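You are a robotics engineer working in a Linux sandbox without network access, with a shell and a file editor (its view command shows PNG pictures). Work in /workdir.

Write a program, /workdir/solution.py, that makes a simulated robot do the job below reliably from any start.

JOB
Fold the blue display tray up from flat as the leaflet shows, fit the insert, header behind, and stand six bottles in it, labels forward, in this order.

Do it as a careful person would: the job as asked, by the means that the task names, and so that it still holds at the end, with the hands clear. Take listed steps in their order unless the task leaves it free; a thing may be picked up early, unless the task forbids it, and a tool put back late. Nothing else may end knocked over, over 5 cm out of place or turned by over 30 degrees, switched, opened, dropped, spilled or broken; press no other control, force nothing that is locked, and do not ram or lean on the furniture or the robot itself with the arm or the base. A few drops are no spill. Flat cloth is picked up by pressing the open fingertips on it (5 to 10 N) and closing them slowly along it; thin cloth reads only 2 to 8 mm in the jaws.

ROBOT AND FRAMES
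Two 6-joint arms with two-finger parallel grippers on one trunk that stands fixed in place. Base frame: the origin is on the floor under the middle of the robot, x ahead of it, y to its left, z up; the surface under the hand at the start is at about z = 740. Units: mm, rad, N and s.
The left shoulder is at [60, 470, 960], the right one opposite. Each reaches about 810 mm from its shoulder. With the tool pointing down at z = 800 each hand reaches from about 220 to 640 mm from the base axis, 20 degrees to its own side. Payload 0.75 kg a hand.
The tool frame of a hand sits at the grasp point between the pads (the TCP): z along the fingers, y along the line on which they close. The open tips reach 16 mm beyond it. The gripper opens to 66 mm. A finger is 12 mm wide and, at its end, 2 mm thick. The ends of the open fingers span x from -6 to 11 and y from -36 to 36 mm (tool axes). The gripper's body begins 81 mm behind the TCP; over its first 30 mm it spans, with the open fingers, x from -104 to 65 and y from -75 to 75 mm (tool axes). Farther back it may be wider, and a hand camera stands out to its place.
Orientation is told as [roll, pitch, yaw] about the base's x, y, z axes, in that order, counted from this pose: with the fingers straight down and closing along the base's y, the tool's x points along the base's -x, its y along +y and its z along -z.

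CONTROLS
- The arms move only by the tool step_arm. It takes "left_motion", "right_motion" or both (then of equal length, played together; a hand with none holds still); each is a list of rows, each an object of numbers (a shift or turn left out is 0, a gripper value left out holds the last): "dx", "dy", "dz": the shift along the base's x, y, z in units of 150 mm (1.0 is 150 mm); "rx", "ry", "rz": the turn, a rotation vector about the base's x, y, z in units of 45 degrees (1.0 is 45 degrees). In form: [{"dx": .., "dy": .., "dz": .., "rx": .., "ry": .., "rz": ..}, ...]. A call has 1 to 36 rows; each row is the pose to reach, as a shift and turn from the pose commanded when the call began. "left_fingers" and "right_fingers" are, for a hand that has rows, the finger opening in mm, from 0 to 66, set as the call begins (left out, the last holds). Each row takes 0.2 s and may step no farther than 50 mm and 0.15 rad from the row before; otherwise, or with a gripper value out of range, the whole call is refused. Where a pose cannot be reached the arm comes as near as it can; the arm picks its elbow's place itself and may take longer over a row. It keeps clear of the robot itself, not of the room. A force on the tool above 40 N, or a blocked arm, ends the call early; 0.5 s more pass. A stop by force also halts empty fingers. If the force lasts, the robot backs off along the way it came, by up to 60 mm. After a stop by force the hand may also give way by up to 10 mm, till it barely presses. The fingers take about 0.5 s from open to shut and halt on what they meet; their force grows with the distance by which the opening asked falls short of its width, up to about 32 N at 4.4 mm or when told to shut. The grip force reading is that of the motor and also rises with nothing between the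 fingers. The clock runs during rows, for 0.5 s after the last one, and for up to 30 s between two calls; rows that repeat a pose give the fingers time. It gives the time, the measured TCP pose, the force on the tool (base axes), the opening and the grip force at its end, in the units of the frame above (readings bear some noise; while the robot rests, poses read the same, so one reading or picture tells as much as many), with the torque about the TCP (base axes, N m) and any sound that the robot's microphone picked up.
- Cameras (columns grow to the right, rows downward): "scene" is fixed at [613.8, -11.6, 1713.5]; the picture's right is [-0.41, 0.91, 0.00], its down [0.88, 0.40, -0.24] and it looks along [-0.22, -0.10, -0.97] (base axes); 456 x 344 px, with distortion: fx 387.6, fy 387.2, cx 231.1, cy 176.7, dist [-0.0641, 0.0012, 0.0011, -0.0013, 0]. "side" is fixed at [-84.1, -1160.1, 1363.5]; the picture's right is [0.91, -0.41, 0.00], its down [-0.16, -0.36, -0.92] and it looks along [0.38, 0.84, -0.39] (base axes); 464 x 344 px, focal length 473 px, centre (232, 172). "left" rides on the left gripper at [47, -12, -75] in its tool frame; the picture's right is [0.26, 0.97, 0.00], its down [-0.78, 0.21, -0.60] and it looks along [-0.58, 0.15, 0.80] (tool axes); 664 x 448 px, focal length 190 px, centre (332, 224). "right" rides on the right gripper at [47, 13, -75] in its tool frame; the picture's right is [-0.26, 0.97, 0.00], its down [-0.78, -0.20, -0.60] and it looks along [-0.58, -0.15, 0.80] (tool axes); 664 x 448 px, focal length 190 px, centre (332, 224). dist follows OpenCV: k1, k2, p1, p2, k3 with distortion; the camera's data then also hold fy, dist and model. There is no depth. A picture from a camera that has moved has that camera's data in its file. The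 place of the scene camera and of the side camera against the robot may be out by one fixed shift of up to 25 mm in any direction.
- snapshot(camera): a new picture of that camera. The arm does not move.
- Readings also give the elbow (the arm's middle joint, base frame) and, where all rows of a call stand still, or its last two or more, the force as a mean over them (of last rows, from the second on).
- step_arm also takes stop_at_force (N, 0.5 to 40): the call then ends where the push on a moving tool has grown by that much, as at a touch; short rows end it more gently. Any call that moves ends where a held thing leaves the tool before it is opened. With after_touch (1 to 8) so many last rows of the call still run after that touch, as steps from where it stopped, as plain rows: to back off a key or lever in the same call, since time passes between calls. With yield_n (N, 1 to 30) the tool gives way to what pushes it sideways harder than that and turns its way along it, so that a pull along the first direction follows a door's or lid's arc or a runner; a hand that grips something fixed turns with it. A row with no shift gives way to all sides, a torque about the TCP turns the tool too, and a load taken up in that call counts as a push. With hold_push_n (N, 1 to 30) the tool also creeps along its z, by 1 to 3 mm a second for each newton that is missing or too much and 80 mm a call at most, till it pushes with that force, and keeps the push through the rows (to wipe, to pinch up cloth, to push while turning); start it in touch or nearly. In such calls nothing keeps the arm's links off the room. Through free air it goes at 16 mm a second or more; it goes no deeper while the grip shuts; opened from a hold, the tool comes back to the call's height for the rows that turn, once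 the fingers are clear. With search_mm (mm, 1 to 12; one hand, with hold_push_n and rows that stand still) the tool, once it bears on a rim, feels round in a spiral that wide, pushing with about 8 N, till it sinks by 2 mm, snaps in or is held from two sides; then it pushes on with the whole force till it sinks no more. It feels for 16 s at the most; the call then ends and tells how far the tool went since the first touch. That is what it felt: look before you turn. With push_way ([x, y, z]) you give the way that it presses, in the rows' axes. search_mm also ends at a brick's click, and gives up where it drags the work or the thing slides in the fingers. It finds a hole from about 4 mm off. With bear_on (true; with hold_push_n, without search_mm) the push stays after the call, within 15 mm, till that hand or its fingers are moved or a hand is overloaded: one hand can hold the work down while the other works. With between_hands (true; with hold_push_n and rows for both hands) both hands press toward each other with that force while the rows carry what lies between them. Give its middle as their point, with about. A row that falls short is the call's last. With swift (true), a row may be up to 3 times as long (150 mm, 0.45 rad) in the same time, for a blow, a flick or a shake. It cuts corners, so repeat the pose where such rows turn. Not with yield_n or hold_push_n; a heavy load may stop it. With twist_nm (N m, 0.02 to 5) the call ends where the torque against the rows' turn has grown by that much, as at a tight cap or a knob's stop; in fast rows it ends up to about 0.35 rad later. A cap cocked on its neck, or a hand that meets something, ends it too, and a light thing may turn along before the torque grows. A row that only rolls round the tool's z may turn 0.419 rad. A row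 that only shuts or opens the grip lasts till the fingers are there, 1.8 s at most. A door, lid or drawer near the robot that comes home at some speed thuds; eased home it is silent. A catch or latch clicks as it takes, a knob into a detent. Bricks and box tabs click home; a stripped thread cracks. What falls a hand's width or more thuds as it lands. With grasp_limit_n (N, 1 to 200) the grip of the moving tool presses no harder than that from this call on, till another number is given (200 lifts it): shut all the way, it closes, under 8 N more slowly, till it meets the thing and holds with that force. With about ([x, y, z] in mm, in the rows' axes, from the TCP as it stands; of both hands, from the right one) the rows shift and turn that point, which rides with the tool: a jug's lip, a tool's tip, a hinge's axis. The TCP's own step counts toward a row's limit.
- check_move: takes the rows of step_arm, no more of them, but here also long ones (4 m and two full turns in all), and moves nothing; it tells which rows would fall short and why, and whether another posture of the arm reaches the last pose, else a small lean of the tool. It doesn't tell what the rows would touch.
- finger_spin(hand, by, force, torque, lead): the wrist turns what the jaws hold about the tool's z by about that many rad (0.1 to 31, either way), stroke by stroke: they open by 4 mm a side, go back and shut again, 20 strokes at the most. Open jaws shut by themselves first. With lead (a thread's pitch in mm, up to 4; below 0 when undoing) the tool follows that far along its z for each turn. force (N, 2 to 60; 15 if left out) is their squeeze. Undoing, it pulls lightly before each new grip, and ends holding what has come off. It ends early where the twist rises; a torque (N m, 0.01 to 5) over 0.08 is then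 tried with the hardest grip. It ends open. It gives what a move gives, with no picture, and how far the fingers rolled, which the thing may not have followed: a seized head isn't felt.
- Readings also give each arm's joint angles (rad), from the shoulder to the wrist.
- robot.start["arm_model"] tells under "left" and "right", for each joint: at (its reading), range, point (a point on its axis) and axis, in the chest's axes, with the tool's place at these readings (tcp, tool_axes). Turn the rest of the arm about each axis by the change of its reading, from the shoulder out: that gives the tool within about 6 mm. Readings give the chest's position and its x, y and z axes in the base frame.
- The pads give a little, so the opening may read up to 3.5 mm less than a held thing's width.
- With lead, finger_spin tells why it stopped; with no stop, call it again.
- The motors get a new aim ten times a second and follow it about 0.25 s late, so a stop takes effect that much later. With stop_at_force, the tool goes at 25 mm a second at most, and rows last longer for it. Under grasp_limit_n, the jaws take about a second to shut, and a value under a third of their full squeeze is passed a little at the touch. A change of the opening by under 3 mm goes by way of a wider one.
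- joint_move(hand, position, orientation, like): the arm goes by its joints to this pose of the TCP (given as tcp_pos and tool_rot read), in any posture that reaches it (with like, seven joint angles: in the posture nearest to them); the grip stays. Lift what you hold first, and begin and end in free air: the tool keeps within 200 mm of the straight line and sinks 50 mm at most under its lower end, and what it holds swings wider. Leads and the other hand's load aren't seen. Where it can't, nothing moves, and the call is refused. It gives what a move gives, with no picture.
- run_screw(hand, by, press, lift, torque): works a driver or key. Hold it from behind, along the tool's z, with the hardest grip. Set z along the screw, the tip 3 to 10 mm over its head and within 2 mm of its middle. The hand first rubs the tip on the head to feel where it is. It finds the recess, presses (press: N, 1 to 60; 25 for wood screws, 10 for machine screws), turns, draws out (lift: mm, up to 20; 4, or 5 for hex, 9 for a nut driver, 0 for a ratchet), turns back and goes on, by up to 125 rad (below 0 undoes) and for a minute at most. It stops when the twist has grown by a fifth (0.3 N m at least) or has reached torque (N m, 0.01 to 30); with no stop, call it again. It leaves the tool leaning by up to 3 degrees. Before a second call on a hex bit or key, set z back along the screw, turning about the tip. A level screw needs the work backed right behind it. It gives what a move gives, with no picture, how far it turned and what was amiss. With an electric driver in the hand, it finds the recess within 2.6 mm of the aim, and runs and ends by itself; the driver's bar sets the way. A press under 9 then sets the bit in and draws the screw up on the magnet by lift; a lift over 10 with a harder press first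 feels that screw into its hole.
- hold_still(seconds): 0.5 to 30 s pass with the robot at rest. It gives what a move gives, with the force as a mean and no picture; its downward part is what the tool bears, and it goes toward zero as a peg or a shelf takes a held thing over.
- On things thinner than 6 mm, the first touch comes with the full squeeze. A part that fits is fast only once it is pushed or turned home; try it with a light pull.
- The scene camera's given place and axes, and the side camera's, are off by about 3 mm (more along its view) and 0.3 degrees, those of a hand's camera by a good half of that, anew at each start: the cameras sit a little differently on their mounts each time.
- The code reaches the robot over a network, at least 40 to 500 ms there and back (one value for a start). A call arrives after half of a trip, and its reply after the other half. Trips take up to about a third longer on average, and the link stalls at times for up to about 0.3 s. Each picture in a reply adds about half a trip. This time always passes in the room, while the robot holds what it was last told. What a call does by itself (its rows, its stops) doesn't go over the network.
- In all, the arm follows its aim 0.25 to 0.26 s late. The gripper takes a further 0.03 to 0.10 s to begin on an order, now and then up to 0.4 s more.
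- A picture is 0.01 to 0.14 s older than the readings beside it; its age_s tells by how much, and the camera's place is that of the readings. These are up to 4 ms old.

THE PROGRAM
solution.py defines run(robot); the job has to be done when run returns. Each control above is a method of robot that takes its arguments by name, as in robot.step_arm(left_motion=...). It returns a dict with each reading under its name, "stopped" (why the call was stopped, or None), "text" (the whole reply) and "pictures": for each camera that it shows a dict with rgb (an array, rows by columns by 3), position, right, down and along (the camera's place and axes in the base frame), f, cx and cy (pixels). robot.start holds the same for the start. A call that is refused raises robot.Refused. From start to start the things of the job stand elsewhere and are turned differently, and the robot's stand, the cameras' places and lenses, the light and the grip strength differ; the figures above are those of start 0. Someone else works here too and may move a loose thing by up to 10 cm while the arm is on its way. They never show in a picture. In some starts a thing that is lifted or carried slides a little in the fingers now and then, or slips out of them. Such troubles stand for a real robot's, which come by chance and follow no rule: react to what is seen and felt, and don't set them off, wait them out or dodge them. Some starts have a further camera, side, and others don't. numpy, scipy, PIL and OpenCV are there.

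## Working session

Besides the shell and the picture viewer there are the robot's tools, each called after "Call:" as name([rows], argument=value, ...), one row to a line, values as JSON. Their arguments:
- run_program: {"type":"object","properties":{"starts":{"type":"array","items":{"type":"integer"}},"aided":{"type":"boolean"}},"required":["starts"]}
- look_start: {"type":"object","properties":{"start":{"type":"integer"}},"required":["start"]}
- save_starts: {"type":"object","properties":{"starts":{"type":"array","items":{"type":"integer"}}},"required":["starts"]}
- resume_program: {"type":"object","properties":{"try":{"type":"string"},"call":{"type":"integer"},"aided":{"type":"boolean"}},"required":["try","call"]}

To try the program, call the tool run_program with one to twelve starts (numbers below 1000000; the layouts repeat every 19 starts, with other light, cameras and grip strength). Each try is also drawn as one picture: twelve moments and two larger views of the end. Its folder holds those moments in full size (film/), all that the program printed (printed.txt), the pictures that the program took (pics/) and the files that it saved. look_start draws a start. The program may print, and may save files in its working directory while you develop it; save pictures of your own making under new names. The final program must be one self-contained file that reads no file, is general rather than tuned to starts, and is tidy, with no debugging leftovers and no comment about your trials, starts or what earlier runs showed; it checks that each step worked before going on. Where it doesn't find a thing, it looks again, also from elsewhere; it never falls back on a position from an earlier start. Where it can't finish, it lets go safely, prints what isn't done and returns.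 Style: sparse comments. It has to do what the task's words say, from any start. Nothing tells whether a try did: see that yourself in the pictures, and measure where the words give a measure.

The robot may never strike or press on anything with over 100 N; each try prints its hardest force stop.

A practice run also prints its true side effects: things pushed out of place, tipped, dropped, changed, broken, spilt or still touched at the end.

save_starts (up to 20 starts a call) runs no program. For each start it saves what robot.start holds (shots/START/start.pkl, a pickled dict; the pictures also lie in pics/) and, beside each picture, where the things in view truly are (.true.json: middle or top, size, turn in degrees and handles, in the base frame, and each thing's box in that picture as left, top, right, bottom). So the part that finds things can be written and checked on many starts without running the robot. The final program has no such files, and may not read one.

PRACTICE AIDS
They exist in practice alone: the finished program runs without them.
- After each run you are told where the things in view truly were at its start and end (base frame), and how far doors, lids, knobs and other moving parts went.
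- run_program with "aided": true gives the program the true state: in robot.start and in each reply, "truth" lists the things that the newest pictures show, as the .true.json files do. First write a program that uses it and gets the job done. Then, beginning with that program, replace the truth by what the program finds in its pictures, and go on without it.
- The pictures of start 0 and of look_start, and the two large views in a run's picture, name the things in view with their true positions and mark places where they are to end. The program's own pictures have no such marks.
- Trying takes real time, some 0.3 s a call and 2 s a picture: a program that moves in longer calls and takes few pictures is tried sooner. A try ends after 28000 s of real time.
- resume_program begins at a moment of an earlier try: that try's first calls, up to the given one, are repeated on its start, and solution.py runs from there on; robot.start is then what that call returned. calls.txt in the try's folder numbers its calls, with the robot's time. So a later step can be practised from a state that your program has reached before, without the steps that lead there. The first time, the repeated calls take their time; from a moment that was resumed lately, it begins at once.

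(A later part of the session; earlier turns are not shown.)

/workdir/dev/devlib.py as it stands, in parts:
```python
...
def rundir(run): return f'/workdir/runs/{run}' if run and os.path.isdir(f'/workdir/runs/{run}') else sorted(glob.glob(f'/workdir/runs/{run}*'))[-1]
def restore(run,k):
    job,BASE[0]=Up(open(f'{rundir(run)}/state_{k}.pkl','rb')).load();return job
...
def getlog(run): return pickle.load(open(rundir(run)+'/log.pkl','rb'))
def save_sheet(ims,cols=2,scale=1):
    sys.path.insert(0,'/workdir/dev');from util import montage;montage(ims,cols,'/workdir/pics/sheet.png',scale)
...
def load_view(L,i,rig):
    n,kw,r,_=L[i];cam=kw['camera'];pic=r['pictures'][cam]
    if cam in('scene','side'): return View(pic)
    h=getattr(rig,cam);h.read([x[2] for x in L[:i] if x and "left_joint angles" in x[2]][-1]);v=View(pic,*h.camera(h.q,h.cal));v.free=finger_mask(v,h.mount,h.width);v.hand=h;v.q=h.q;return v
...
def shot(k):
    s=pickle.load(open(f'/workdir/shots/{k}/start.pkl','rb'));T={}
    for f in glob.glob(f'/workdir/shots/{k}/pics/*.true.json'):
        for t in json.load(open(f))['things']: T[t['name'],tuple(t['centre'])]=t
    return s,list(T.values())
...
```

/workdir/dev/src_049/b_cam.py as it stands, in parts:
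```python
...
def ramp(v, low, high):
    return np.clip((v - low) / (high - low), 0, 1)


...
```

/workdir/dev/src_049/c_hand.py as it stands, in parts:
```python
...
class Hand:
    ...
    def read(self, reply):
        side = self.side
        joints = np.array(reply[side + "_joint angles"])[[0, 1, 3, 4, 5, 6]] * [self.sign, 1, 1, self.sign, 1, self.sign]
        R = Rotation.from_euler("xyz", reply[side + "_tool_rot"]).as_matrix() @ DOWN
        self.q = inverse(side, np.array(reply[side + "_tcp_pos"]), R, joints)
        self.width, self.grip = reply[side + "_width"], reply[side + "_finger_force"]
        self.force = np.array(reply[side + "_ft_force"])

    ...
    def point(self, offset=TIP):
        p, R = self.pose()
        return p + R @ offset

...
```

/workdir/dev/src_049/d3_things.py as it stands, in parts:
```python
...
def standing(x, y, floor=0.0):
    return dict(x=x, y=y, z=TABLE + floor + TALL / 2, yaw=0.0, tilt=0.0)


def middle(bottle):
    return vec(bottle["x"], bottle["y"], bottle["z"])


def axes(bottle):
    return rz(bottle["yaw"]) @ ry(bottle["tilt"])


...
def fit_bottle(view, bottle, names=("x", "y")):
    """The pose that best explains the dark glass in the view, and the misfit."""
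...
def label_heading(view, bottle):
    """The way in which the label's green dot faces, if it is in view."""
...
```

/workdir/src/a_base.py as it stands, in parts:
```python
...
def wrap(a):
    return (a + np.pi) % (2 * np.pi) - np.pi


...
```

```bash
cd /workdir; cat src/h_insert.py src/i_job.py; cat dev/devlib.py
```

```text
# ---------------------------------------------------------------- handling the insert

def level(x, y, yaw, floor=0.0):
    return vec(x, y, TABLE + floor), rz(yaw)


class Insert:
    def __init__(self, rig):
        self.rig, self.hand = rig, rig.right
        self.pose, self.grip = None, None

    def find(self, near, hand=None, floor=0.0, holes=range(6)):
        """Looks for the insert about a point, from one side after another."""
        hand = hand or self.hand
        for dx, dy, turn in ((0, 0, 0), (0, 0, 1.4), (0, 90, -0.8), (0, -90, 0.8), (-90, 0, 0), (90, 0, 0)):
            target = vec(near[0] + dx, near[1] + dy, TABLE + DECK)
            view = self.rig.gaze(hand, target, 300, hand.bearing(target) + turn, clear=150)
            score, pose = spot_insert(view, (target[0] - 170, target[0] + 170), (target[1] - 170, target[1] + 170), floor)
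            pose, rims = fit_insert(view, pose, holes=holes)
            log("insert", "%.1f %.1f %.1f" % (score, rims, np.degrees(heading(pose[1]))), pose[0])
            if rims > 0.66 * len(holes) and header_shown(view, pose):
                self.pose = pose
                return pose
            if rims > 0.3 * len(holes):
                near = pose[0]
        raise Failed("the insert was not found")

    def holding(self, pose, grip=None):
        offset, R = grip or self.grip
        return pose[0] + pose[1] @ offset, pose[1] @ R

    def best_grip(self, goal):
        """The grip on the header that suits both the insert's place and the goal, with the room that it leaves."""
        options = []
        for flip in (0, np.pi):
            for along in (0, 22, -22, 44, -44):
                for lean in (0, 0.15, -0.15, 0.3, -0.3, 0.5, -0.5):
                    R = tool(flip, lean, 0)
                    grip = vec(along, HEADER_Y, HEADER_TOP - 27) - R @ TIP, R
                    room = self.hand.room(*[above(self.holding(pose, grip), up) for pose in (self.pose, goal) for up in (0, 62)])
                    options.append((min(room, 0.12) - 0.0006 * abs(along) - 0.05 * abs(lean), room, grip))
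        return max(options, key=lambda option: option[0])[1:]

    def pick(self, grip):
        rig, hand = self.rig, self.hand
        for _ in range(3):
            rig.travel(hand, *above(self.holding(self.pose, grip), 50), 140, fingers=50, grasp_limit_n=200, rest=2)
            seen, rims = fit_insert(hand.look(), self.pose)
            log("over insert", seen[0] - self.pose[0], rims)
            if rims < 2:
                raise Failed("the insert is not where it was")
            moved, self.pose = apart(seen[0], self.pose[0]), seen
            if moved < 8:
                break
        pose = self.holding(self.pose, grip)
        rig.move(hand, above(pose, 35), above(pose, 12), learn=True)
        rig.place(hand, *pose)
        rig.move(hand, pose, fingers=0, grasp_limit_n=15, rest=5)
        rig.move(hand, pose, fingers=0, grasp_limit_n=200)
        log("header", hand.width)
        self.grip = grip

    def check_grip(self):
        """Finds in a picture how the insert hangs in the hand."""
        view, (p, R) = self.hand.look(), self.hand.pose()
        spin = R @ self.grip[1].T
        (q, Q), rims = fit_insert(view, (p - spin @ self.grip[0], spin), (8, 4, 6, 0.03, 0.15, 0.03), (12, 7, 4, 2.5, 2))
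        log("insert grip", rims, (p - q) @ Q - self.grip[0], np.degrees(logm(Q.T @ spin)))
        if rims < 2:
            raise Failed("the insert is not in the hand")
        self.grip = (p - q) @ Q, Q.T @ R

    def carry(self, goal, height):
        hand, (p, R) = self.hand, self.hand.aim()
        pivot = -self.grip[0] @ self.grip[1]
        first = self.holding(level(*(p + R @ pivot)[:2], heading(R @ self.grip[1].T), height))
        self.rig.move(hand, *hand.glide(first, self.holding(level(*goal[0][:2], heading(goal[1]), height)), pivot)[1], step=24, learn=True)

    def release(self, goal):
        pose = self.holding(goal)
        self.rig.move(self.hand, above(pose, -4), step=8)
        log("insert down", self.hand.lag())
        pose = above(pose, self.hand.lag() - 4.5)
        self.rig.move(self.hand, pose, fingers=24, rest=2)
        self.grip, self.pose = None, goal
        self.rig.move(self.hand, above(pose, 50))

    def set_aside(self):
        """Puts the insert well to the right, turned as it will go into the tray as far as the arm allows."""
        goals = [level(400, -510, -np.pi / 2 + turn) for turn in (0, 0.8, -0.8, 1.6, -1.6)]
        goal = next((goal for goal in goals if self.best_grip(goal)[0] > 0.03), goals[0])
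        self.pick(self.best_grip(goal)[1])
        self.carry(goal, 14)
        self.check_grip()
        self.release(goal)

    def fit(self, goal):
        """Lowers the insert into the tray."""
        rig, hand = self.rig, self.hand
        if self.best_grip(goal)[0] < 0.03:
            self.set_aside()
        self.pick(self.best_grip(goal)[1])
        self.carry(level(*(goal[0] + goal[1][:, 0] * 215)[:2], heading(goal[1])), 14)
        self.carry(goal, 60)
        self.check_grip()
        centre = -self.grip[0] @ self.grip[1]
        for dx, dy in ((0, 0), (0, 2.5), (0, -2.5), (2.5, 0), (-2.5, 0)):
            pose = self.holding((goal[0] + goal[1] @ vec(dx, dy, 0), goal[1]))
            rig.place(hand, *above(pose, 53), 0.6, centre)
            rig.move(hand, above(pose, 36), step=6)
            log("insert entered", hand.lag(), hand.point(centre) - goal[0])
            if hand.lag() < 4:
                return self.release(goal)
            rig.move(hand, above(pose, 56))
        raise Failed("the insert does not go into the tray")

    def put_back(self):
        """Stands the insert, if it is still in the hand, where it was taken from."""
        if self.grip:
            self.check_grip()
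            self.carry(self.pose, 60)
            self.release(self.pose)


# ---------------------------------------------------------------- the job

class Job:
    def __init__(self, robot):
        self.rig = Rig(robot)
        self.folder, self.bottles, self.insert = Folder(self.rig), Bottles(self.rig), Insert(self.rig)
        self.sightings, self.blanks = [], []

    def sight(self, hand, distance, clear, *turns):
        """Looks at the flat blank with the hand turned in several ways, and fits the arm's errors to what it sees."""
        folder, good = self.folder, 0
        for yaw, lean, toward in turns:
            view = self.rig.gaze(hand, frame(folder.tray).origin, distance, yaw, lean, toward, clear)
            tray, _ = spot_tray(view, folder.tray)
            pose = vec(*[tray[name] for name in PLACE])
            seen = sight_blank(view, pose)
            log("sight", hand.side, pose, seen and "%.2f" % seen[3])
            if seen is None or seen[3] < 0.5:
                continue
            good += 1
            self.sightings.append((view, len(self.blanks) - 1, seen))
            self.blanks, errors = calibrate(self.rig.hands, self.sightings, self.blanks)
            if abs(errors).max() > 6:
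                self.sightings[-1] = view, len(self.blanks), seen
                self.blanks, errors = calibrate(self.rig.hands, self.sightings, self.blanks + [pose])
            folder.tray.update(zip(PLACE, self.blanks[-1]))
            log("cal", len(self.blanks), tell(folder.tray), abs(errors).max(1))
        if good < 2:
            raise Failed("the blank's outline was not seen well")

    def new_blank(self):
        self.blanks.append(vec(*[self.folder.tray[name] for name in PLACE]))

    def learn_arms(self):
        for hand in self.rig.hands:
            self.rig.home(hand)
        self.folder.tray, misfit = spot_tray(self.rig.scene(), self.folder.tray)
        if misfit > 0.12:
            self.folder.find()
        self.new_blank()
        for hand in self.rig.hands[::-1]:
            out = hand.bearing(frame(self.folder.tray).origin)
            self.sight(hand, 300, 140, (out, 0, 0), (out + 0.9, 0.2, out + 1.2), (out - 0.9, 0.2, out - 1.2))
            self.rig.home(hand)

    def clear_bottles(self):
        self.bottles.clear_away()
        self.rig.home(self.rig.left)

    def find_insert(self):
        self.rig.home(self.rig.right)
        score, pose = spot_insert(self.rig.scene())
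        self.insert.find(pose[0] if pose else vec(480, -480))

    def clear_insert(self):
        self.find_insert()
        p, R = self.insert.pose
        if any(x < 600 and y > -400 for x, y, _ in SLAB @ R.T + p):
            self.insert.set_aside()

    def square_blank(self):
        folder, rig = self.folder, self.rig
        for _ in range(8):
            folder.see(rig.right, {}, x=60, z=190)
            if folder.settled(WALL_STATIONS[1], 15):
                break
        else:
            raise Failed("the blank does not slide")
        rig.aside(rig.left)
        self.new_blank()
        half = np.pi / 2
        self.sight(rig.right, 200, 60, (0, 0.5, half), (-0.5, 0.1, 0), (half, 0.3, half))
        rig.home(rig.right)
        self.sight(rig.left, 200, 60, (-half, 0.3, -half), (0, 0.5, -half), (half, 0.35, -half))
        rig.travel(rig.left, frame(folder.tray).at(-260, 0, 140), rig.left.aim()[1], 100)

    def right_ears(self):
        folder, rig = self.folder, self.rig
        rig.aside(rig.right)
        folder.hold(rig.left, EAR_STATION)
        folder.fold_ears(rig.right)
        folder.let_go(rig.left)

    def end(self, hand, holder, station, sweep_station=None):
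        folder, rig = self.folder, self.rig
        if not folder.is_shut(hand):
            rig.aside(hand)
            folder.hold(holder, station)
            folder.fold_ears(hand)
            if sweep_station:
                folder.draw_to(holder, sweep_station)
                folder.see(hand, {})
            folder.close_end(hand, holder)
            folder.let_go(holder)
        rig.aside(holder)
        folder.lock_end(hand)

    def fit_insert(self):
        rig, folder = self.rig, self.folder
        rig.home(rig.left)
        self.find_insert()
        folder.see(rig.right, {}, x=60)
        self.insert.fit(level(*[folder.tray[name] for name in PLACE], CARD))
        rig.home(rig.right)

    def fill(self):
        bottles = self.bottles
        bottles.insert = self.insert.find(self.insert.pose[0], self.rig.left, CARD, bottles.empty)
        bottles.survey()
        while bottles.empty:
            bottles.stand_in()
        self.rig.home(self.rig.left)

    def stand_back(self):
        """Puts down what the hands hold, opens them and takes them away from the work."""
        rig = self.rig
        for carrier in (self.bottles, self.insert):
            with contextlib.suppress(Failed):
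                carrier.put_back()
            carrier.grip = None
        self.bottles.loose, self.folder.held = [], None
        for hand in rig.hands:
            hand.bear()
            p, R = hand.pose()
            if hand.point()[2] < TABLE + 130:
                with contextlib.suppress(Failed):
                    rig.move(hand, (p + UP * 2, R), fingers=min(hand.width + 14, 66), grasp_limit_n=200, rest=2)
                with contextlib.suppress(Failed):
                    rig.move(hand, (p + UP * 60, R))
        for hand in rig.hands:
            with contextlib.suppress(Failed):
                rig.home(hand)

    def attempt(self, name, step):
        for _ in range(5):
            try:
                step()
                return True
            except (Failed, ValueError, cv2.error) as problem:
                print(f"{name}: {problem}")
                self.stand_back()
        return False

    def steps(self):
        rig, folder = self.rig, self.folder
        return [("finding the blank", self.learn_arms),
                ("moving the bottles aside", self.clear_bottles),
                ("moving the insert aside", self.clear_insert),
                ("squaring the blank", self.square_blank),
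                ("the back wall", lambda: folder.raise_wall(1)),
                ("the front wall", lambda: folder.raise_wall(-1)),
                ("the right ears", self.right_ears),
                ("the left end", lambda: self.end(rig.left, rig.right, EAR_STATION, BEND_STATION)),
                ("the right end", lambda: self.end(rig.right, rig.left, LAST_STATION)),
                ("the insert", self.fit_insert),
                ("the bottles", self.fill)]


def run(robot):
    job = Job(robot)
    steps = job.steps()
    while steps and job.attempt(*steps[0]):
        steps.pop(0)
    print("Not done: " + ", ".join(name for name, _ in steps) if steps else "Done.")
import pickle,glob,sys,os,contextlib,traceback,time,json
exec(''.join(open(f).read() for f in sorted(glob.glob('/workdir/src/*.py'))))
np.set_printoptions(suppress=True,precision=1,linewidth=170)
ROBOT=[None];BASE=[0]
class Rec:
    def __init__(s,robot):
        s.robot=robot;s.start=robot.start;s.Refused=robot.Refused;s.log=[('start',{},robot.start,None)];s.last=robot.start;s.known={}
    def __getattr__(s,name):
        f=getattr(s.robot,name)
        def g(**kw):
            r=f(**kw); s.log.append((name,kw,r,None));s.last=r
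            if name!='snapshot':
                ex=[l for l in r['text'].split('\n') if l and not l.startswith(('left_','right_','time','chest','left joints','right joints','stops so far'))]
                if ex or r['stopped']: print('   !!',ncall(),(r['stopped'] or '')[:80],[e[:130] for e in ex if not e.startswith('stopped')])
            return r
        return g
    def save(s): pickle.dump([None]*BASE[0]+s.log,open('log.pkl','wb'))
def ncall(): return BASE[0]+len(ROBOT[0].log)-1
def truth(r,name): return [t for t in r.get('truth',[]) if t['name']==name]
def brief(r):
    t=truth(r,'blue display tray')
    return ' '.join('%s=%.0f'%(''.join(w[0] for w in t['name'].split()[3:]),t['now']) for t in r.get('truth',[]) if abs(t.get('now',0))>1.5)+(' @%d,%d,%d %d t%s'%(*t[0]['centre'],t[0]['yaw'],t[0]['tilt']) if t else '')
def log(*a):
    if ROBOT[0] is None: return print(*a)
    r=ROBOT[0];print(ncall(),*a,*(['|',brief(r.last)[:110]] if a[0] in('see','find') else []))
def tell(s): return '%.1f %.1f %.1f '%(s['x'],s['y'],np.degrees(s['yaw']))+' '.join('%s=%.1f'%(''.join(w[0] for w in k.split()),np.degrees(s[k])) for k in CREASES if abs(s[k])>.02)
class Pk(pickle.Pickler):
    def persistent_id(s,o):
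        if o is ROBOT[0] and o is not None: return 'robot'
        if isinstance(o,type) and globals().get(o.__name__) is o and o.__module__==Hand.__module__: return o.__name__
class Up(pickle.Unpickler):
    def persistent_load(s,n): return ROBOT[0] if n=='robot' else globals()[n]
def keep(job,k):
    Pk(open(f'state_{k}.pkl','wb')).dump((job,ncall()));print('## step',k,'call',ncall(),'cpu %d'%time.process_time())
def rundir(run): return f'/workdir/runs/{run}' if run and os.path.isdir(f'/workdir/runs/{run}') else sorted(glob.glob(f'/workdir/runs/{run}*'))[-1]
def restore(run,k):
    job,BASE[0]=Up(open(f'{rundir(run)}/state_{k}.pkl','rb')).load();return job
def dev_run(robot,main):
    robot=ROBOT[0]=Rec(robot)
    try:
        with contextlib.redirect_stdout(open('out.txt','w',buffering=1)):
            try: main(robot)
            except Exception: print(''.join(l for l in traceback.format_exc().splitlines(True) if not l.startswith('    '))[-700:])
    finally: robot.save()
def getlog(run): return pickle.load(open(rundir(run)+'/log.pkl','rb'))
def save_sheet(ims,cols=2,scale=1):
    sys.path.insert(0,'/workdir/dev');from util import montage;montage(ims,cols,'/workdir/pics/sheet.png',scale)
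def sheet(run,ids=None,cam=None,scale=1,cols=3,crop=None):
    ims=[]
    for i,e in enumerate(getlog(run)):
        if e and e[0]=='snapshot' and (ids is None or i in ids) and (cam is None or e[1]['camera']==cam):
            im=np.array(e[2]['pictures'][e[1]['camera']]['rgb'])
            if crop: im=im[crop[1]:crop[3],crop[0]:crop[2]].copy()
            cv2.putText(im,str(i),(3,16),0,.55,(255,0,0),2);ims.append(im)
    save_sheet(ims,cols,scale)
def load_view(L,i,rig):
    n,kw,r,_=L[i];cam=kw['camera'];pic=r['pictures'][cam]
    if cam in('scene','side'): return View(pic)
    h=getattr(rig,cam);h.read([x[2] for x in L[:i] if x and "left_joint angles" in x[2]][-1]);v=View(pic,*h.camera(h.q,h.cal));v.free=finger_mask(v,h.mount,h.width);v.hand=h;v.q=h.q;return v
def overlay(v,polys,weight=None):
    im=v.rgb.copy()
    if weight is not None: im[weight<.5]//=2
    m=(draw(v,polys,1)>.5).astype(np.uint8);im[(m-cv2.erode(m,np.ones((3,3),np.uint8)))>0]=(255,0,0);return im
def shot(k):
    s=pickle.load(open(f'/workdir/shots/{k}/start.pkl','rb'));T={}
    for f in glob.glob(f'/workdir/shots/{k}/pics/*.true.json'):
        for t in json.load(open(f))['things']: T[t['name'],tuple(t['centre'])]=t
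    return s,list(T.values())
def hand_boxes(w):
    B=[((-24,-77,-100),(24,77,-77)),((-120,-26,-142),(-40,26,-97)),((25,-25,-93),(66,25,-72)),((-42,-35,-200),(35,35,-100))]
    for s in (1,-1):
        for z0,z1,x0,x1,t in ((4,16,-4,11,7),(-10,4,-10,14,13),(-30,-10,-17,18,21),(-77,-30,-27,28,26)):
            y=sorted((s*w/2,s*(w/2+t)));B.append(((x0,y[0],z0),(x1,y[1],z1)))
    return np.array(B,float)
def hand_gap(a,wa,b,wb):
    g=np.stack(np.meshgrid(*[np.linspace(0,1,5)]*3),-1).reshape(-1,3);best=1e9
    for (p,R),w,(p2,R2),w2 in ((a,wa,b,wb),(b,wb,a,wa)):
        B=hand_boxes(w);P=(B[:,None,0]+(B[:,None,1]-B[:,None,0])*g).reshape(-1,3);P=(P@R.T+p-p2)@R2;C=hand_boxes(w2)
        best=min(best,np.linalg.norm(np.maximum(np.maximum(C[:,None,0]-P,P-C[:,None,1]),0),axis=-1).min())
    return best
def play(robot,run=None,first=0,last=99):
    job=restore(run,first) if run else Job(robot)
    for k,(name,step) in enumerate(job.steps()):
        if first<=k<=last:
            if not job.attempt(name,step): return print('GAVE UP',name)
            keep(job,k+1)

_sb=Job.stand_back
def sb(s):
    print('   FAIL at',ncall(),[(f.name,f.lineno) for f in traceback.extract_tb(sys.exc_info()[2])][1:]);_sb(s)
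Job.stand_back=sb

def calls(run,a,b,state=None,side=None):
    L=getlog(run);rig=restore(run,state or 1).rig
    for i in range(a,b+1):
        name,kw,r,_=L[i]
        if name!='step_arm': print(i,name,kw);continue
        sd='left' if 'left_motion' in kw else 'right';h=getattr(rig,sd);h.read(r);p,R=h.pose()
        print(i,sd[0],len(kw[sd+'_motion']),kw.get(sd+'_fingers'),kw.get('grasp_limit_n'),h.point()-UP*TABLE,'w%.1f g%.0f'%(h.width,h.grip),h.force,brief(r)[-60:],(r['stopped'] or '')[:40],r.get('heard') or '')
```

```bash
cd /workdir; ls shots | tr '\n' ' '; cat > /tmp/t.py <<'E'
exec(open('/workdir/dev/devlib.py').read())
for k in range(19):
    s,T=shot(k)
    b=sorted([(int(t['centre'][1]),int(t['centre'][0])) for t in T if 'bottle' in t['name']])
    o=[(t['name'][:10],[int(v) for v in t['centre'][:2]],[int(v) for v in t.get('size',[])],int(t.get('yaw',0))) for t in T if 'bottle' not in t['name'] and 'centre' in t and ('leaf' in t['name'] or 'insert' in t['name'])]
    print(k,' '.join('%d,%d'%(x,y) for y,x in b),o)
E
python3 /tmp/t.py
```

```text
0 1 10 11 12 13 14 15 16 17 18 2 3 4 5 6 7 8 9 0 365,22 333,90 461,117 585,130 307,179 389,241 [('white disp', [513, -486], [166, 111, 125], -10)]
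1 575,79 362,156 585,173 283,243 390,253 553,294 [('white disp', [419, -531], [166, 111, 125], -169)]
2 293,-35 479,1 383,18 587,28 276,55 382,131 [('white disp', [387, -652], [166, 111, 125], 35)]
3 580,168 515,201 324,217 388,225 532,288 357,319 [('white disp', [516, -433], [166, 111, 125], 2)]
4 623,112 439,161 298,174 611,195 318,247 381,287 [('white disp', [396, -412], [166, 111, 125], 28)]
5 329,148 412,170 526,172 616,200 331,258 426,268 [('white disp', [364, -347], [166, 111, 125], 59)]
6 485,79 231,97 372,114 311,117 349,200 476,243 [('white disp', [357, -467], [166, 111, 125], 94)]
7 276,135 490,148 322,219 444,239 407,328 309,347 [('white disp', [363, -361], [166, 111, 125], -154)]
8 298,90 602,107 527,156 366,184 434,257 361,284 [('white disp', [450, -433], [166, 111, 125], -112)]
9 289,51 554,95 310,119 423,120 509,225 444,247 [('white disp', [409, -452], [166, 111, 125], 20)]
10 565,117 292,138 388,167 521,235 350,244 418,264 [('white disp', [441, -447], [166, 111, 125], -150)]
11 330,117 565,154 396,172 332,179 544,257 465,308 [('white disp', [485, -386], [166, 111, 125], -136)]
12 319,-29 535,68 452,78 340,86 409,151 485,181 [('white disp', [427, -621], [166, 111, 125], 96)]
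13 519,83 381,111 310,175 404,191 523,191 379,272 [('white disp', [397, -450], [166, 111, 125], 60)]
14 352,103 597,103 290,155 634,232 412,233 350,264 [('white disp', [540, -396], [166, 111, 125], 130)]
15 297,-21 443,51 320,59 620,109 408,118 456,192 [('white disp', [442, -568], [166, 111, 125], -62)]
16 334,193 514,203 402,213 507,274 281,299 401,314 [('white disp', [519, -393], [166, 111, 125], 1)]
17 503,106 396,151 514,171 591,171 302,221 373,231 [('white disp', [406, -449], [166, 111, 125], 14)]
18 390,133 569,216 336,218 464,224 593,327 467,339 [('white disp', [674, -340], [166, 111, 125], 25)]
```

```bash
cd /workdir; ls runs | tail -12; cat o; cat brief; cat dry 2>/dev/null | head -30; ls dev; cat runs/050*/out.txt 2>/dev/null | grep -c hover
```

```text
048_start5
048_start7
049_start1
049_start16
049_start18
049_start5
050_start1
050_start12
050_start17
050_start18
050_start2
050_start5
#!/bin/bash
for d in $(ls -d /workdir/runs/$(ls /workdir/runs | tail -1 | cut -c1-3)_*); do echo "== $d"; cut -c1-${W:-200} $d/out.txt; done
#!/bin/bash
cd /workdir; n=${1:-$(ls runs | tail -1 | cut -c1-3)}
for d in runs/${n}_*; do echo "== $d $(grep '## step' $d/out.txt | tail -1)"; grep -E "FAIL|GAVE|Error|^[a-z].*: |!!" $d/out.txt | grep -v "heard: click, click" | cut -c1-${W:-170} | head -${N:-8}; done
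#!/usr/bin/env python3
import sys
exec(open('/workdir/solution.py').read());dry(main,*sys.argv[1:2])
D3.pkl
__pycache__
an1.py
an10.py
an11.py
an12.py
an13.py
an14.py
an15.py
an16.py
an17.py
an18.py
an19.py
an2.py
an20.py
an3.py
an4.py
an5.py
an6.py
an7.py
an8.py
an9.py
cal3.pkl
devlib.py
devlib_old.py
fold1.py
fold2.py
grip.pkl
kin.py
lib0.py
poses3.pkl
src_043
src_049
state_a.pkl
state_b.pkl
state_c.pkl
state_d.pkl
state_e.pkl
state_f.pkl
t1.py
t2.py
util.py
vis0.py
124
```

```bash
cd /workdir; cat > /tmp/lab.py <<'E'
exec(open('/workdir/dev/devlib.py').read())
def label2(view, bottle, lo=0.04, hi=0.12):
    p, R = middle(bottle), axes(bottle)
    eye = (view.p - p) @ R
    span = np.arccos(min(RADIUS / np.hypot(*eye[:2]), 1)) - 0.1
    angles = np.arctan2(eye[1], eye[0]) + np.linspace(-span, span, 81)
    X = np.array([[(RADIUS * np.cos(a), RADIUS * np.sin(a), z - TALL / 2) for a in angles] for z in np.arange(24, 43.0)])
    r, g, b = np.moveaxis(view.soft / view.table, -1, 0)
    m=np.minimum(g-r,g-(r+b)/2)/(g+0.1)
    green = view.at(ramp(m,lo,hi), X @ R.T + p).sum(0)
    area=green.sum() * span * RADIUS / 40
    a = green @ angles / (green.sum()+1e-9)
    way = R @ vec(np.cos(a), np.sin(a), 0)
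    return area,np.arctan2(way[1], way[0]),np.arctan2(eye[1],eye[0]),span
import re
for run in ['050_start5','050_start18','050_start12','050_start17','050_start2','050_start1']:
    L=getlog(run);st=max(int(f.split('_')[-1][:-4]) for f in glob.glob(rundir(run)+'/state_*.pkl'));rig=restore(run,st).rig
    out=[]
    for l in open(rundir(run)+'/out.txt'):
        m=re.match(r'(\d+) hover',l)
        if not m: continue
        i=int(m[1]);v=load_view(L,i,rig);tip=rig.left.point()
        B=[t for t in L[i][2].get('truth',[]) if 'bottle' in t['name']]
        if not B: continue
        t=min(B,key=lambda t:np.hypot(*(np.array(t['centre'])-tip)[:2]))
        b,mis=fit_bottle(v,standing(*t['centre'][:2]))
        area,h,e,span=label2(v,b)
        true=rad(t['yaw']-90)
        out.append((np.degrees(wrap(true-e)),area,np.degrees(wrap(h-true)),label_heading(v,b) is not None))
    print(run,' '.join('%d:%d%s%s'%(o[0],o[1],'(%d)'%o[2] if o[1]>3 else '','*'*o[3]) for o in sorted(out,key=lambda o:abs(o[0]))))
E
python3 /tmp/lab.py
```

```text
050_start5 4:69(1)* 24:0 27:0 30:0 32:0 -34:38(1) -35:41(1) -35:35(0) -35:46(1) -37:35(1) 41:20(-1) 48:3(-1) -51:2 79:0 82:0 109:0 111:0 111:0 -111:0 112:0 112:0 -112:0 112:0 -113:0 -113:0 -115:0 -152:0 -157:0 177:0 178:0 179:0
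050_start18 1:51(0)* 24:44(-2) 25:44(-2) 26:39(-2) 26:42(-2) 29:35(-3) 36:7(-2) -42:11(2) -43:15(3) -43:11(3) -44:6(4) -44:10(4) -47:0 77:0 97:0 99:0 103:0 103:0 105:0 -107:0 -108:0 -108:0 -108:0 -108:0 138:0 159:0 179:0 179:0 -179:0 -179:0 179:0
050_start12 0:84(0)* 0:61(0)* -6:77(0)* -8:75(0)* -10:74(0)* 10:61(0)* -10:77(-1)* 10:58(0) -12:83(0)* 12:75(0)* -13:84(0)* -20:73(0)* 36:62(0)* -42:56(2)* 49:16(-3) -53:3(7) 71:0 80:0 82:0 87:0 114:0 122:0 123:0 -124:0 158:0 159:0 -159:0
050_start17 2:84(1)* -6:82(0)* -7:75(0)* -10:77(0)* -10:78(1)* -11:86(-1)* -14:81(-1)* 19:69(0)* -21:77(-1)* -30:72(-1)* -30:63(1)* 49:39(-2) 50:45(-2) -59:1 67:0 -75:0 84:0 88:0 -90:0 124:0 135:0 137:0 -147:0 -166:0 -171:0
050_start2 118:0
050_start1 -7:85(0)* 40:77(0)* -78:0 87:0 112:0 153:0
```

```bash
cd /workdir; cat >> /tmp/lab.py <<'E'
run='050_start5';L=getlog(run);rig=restore(run,10).rig;ims=[]
for l in open(rundir(run)+'/out.txt'):
    m=re.match(r'(\d+) hover',l)
    if not m: continue
    i=int(m[1]);v=load_view(L,i,rig);tip=rig.left.point()
    B=[t for t in L[i][2].get('truth',[]) if 'bottle' in t['name']]
    t=min(B,key=lambda t:np.hypot(*(np.array(t['centre'])-tip)[:2]))
    b,mis=fit_bottle(v,standing(*t['centre'][:2]))
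    area,h,e,span=label2(v,b);d=np.degrees(wrap(rad(t['yaw']-90)-e))
    if abs(d)<36:
        im=v.rgb.copy();im[v.free<.5]//=2;im=im[100:400,180:480].copy();cv2.putText(im,'%d %d %d'%(i,d,area),(3,16),0,.55,(255,0,0),2);ims.append(im)
save_sheet(ims[:6],3,1.4)
E
python3 /tmp/lab.py >/dev/null
```

```text
(no output)
```

View /workdir/pics/sheet.png

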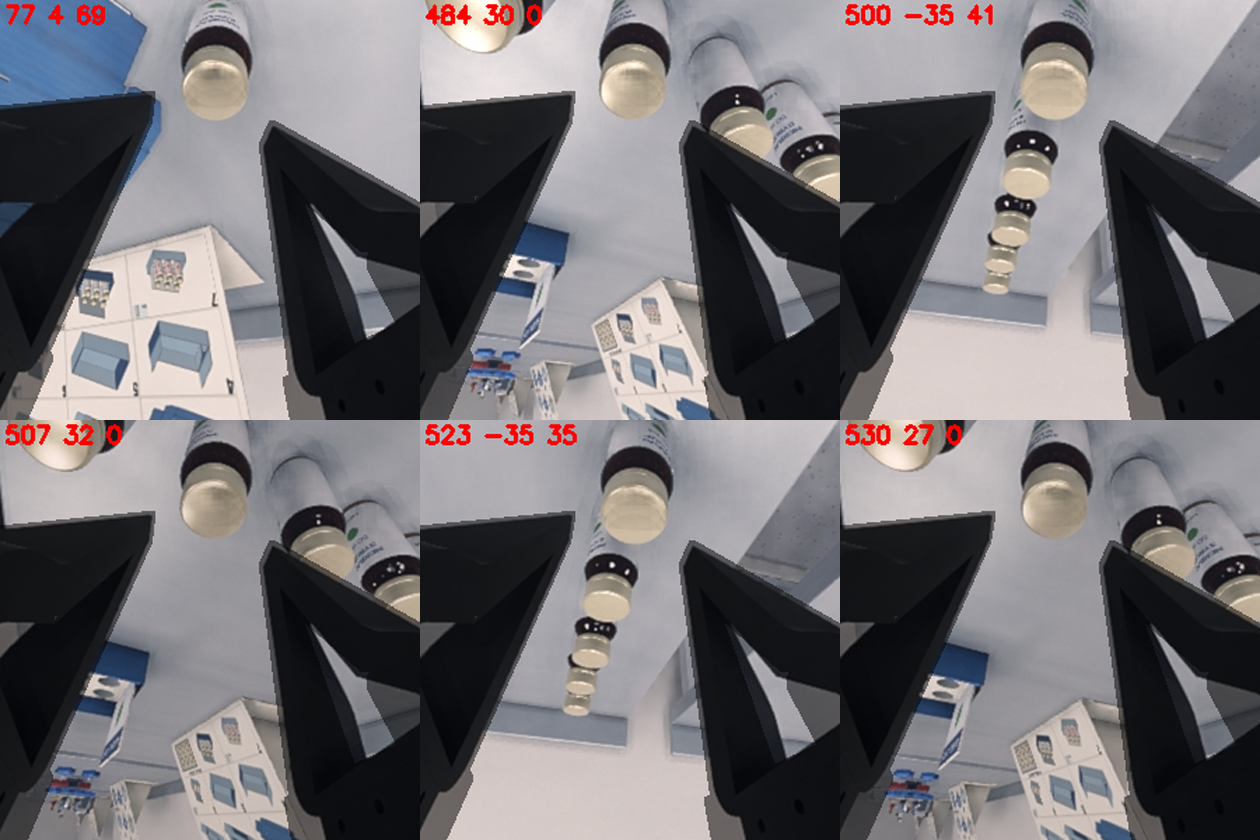

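```bash
cd /workdir; cat > /tmp/lab2.py <<'E'
exec(open('/tmp/lab.py').read().split('import re')[0])
run='050_start5';L=getlog(run);rig=restore(run,10).rig;ims=[]
for i in (484,500,507):
    v=load_view(L,i,rig);tip=rig.left.point()
    B=[t for t in L[i][2].get('truth',[]) if 'bottle' in t['name']]
    t=min(B,key=lambda t:np.hypot(*(np.array(t['centre'])-tip)[:2]))
    b,mis=fit_bottle(v,standing(*t['centre'][:2]));print(tip,t['centre'],t['yaw'],middle(b),mis,v.table)
    r, g, bb = np.moveaxis(v.soft / v.table, -1, 0)
    m=np.minimum(g-r,g-(r+bb)/2)/(g+0.1)
    ims+= [v.rgb[50:200,260:410].copy(),np.dstack([(ramp(m,0,.15)*255).astype(np.uint8)]*3)[50:200,260:410].copy()]
save_sheet(ims,6,1.6)
E
python3 /tmp/lab2.py
```

```text
[363.4 439.5 854.6] [374.0, 434.0, 788.0] -115.0 [373.  446.4 788. ] 0.6912748 [168.9 167.  172.3]
[365.  441.2 852.8] [374.0, 434.0, 788.0] -115.0 [361.7 440.7 788. ] 0.017988067 [179.4 177.1 181.8]
[363.5 438.9 854.9] [374.0, 434.0, 788.0] -115.0 [372.3 445.9 788. ] 0.67006546 [145.  143.3 147.9]
```

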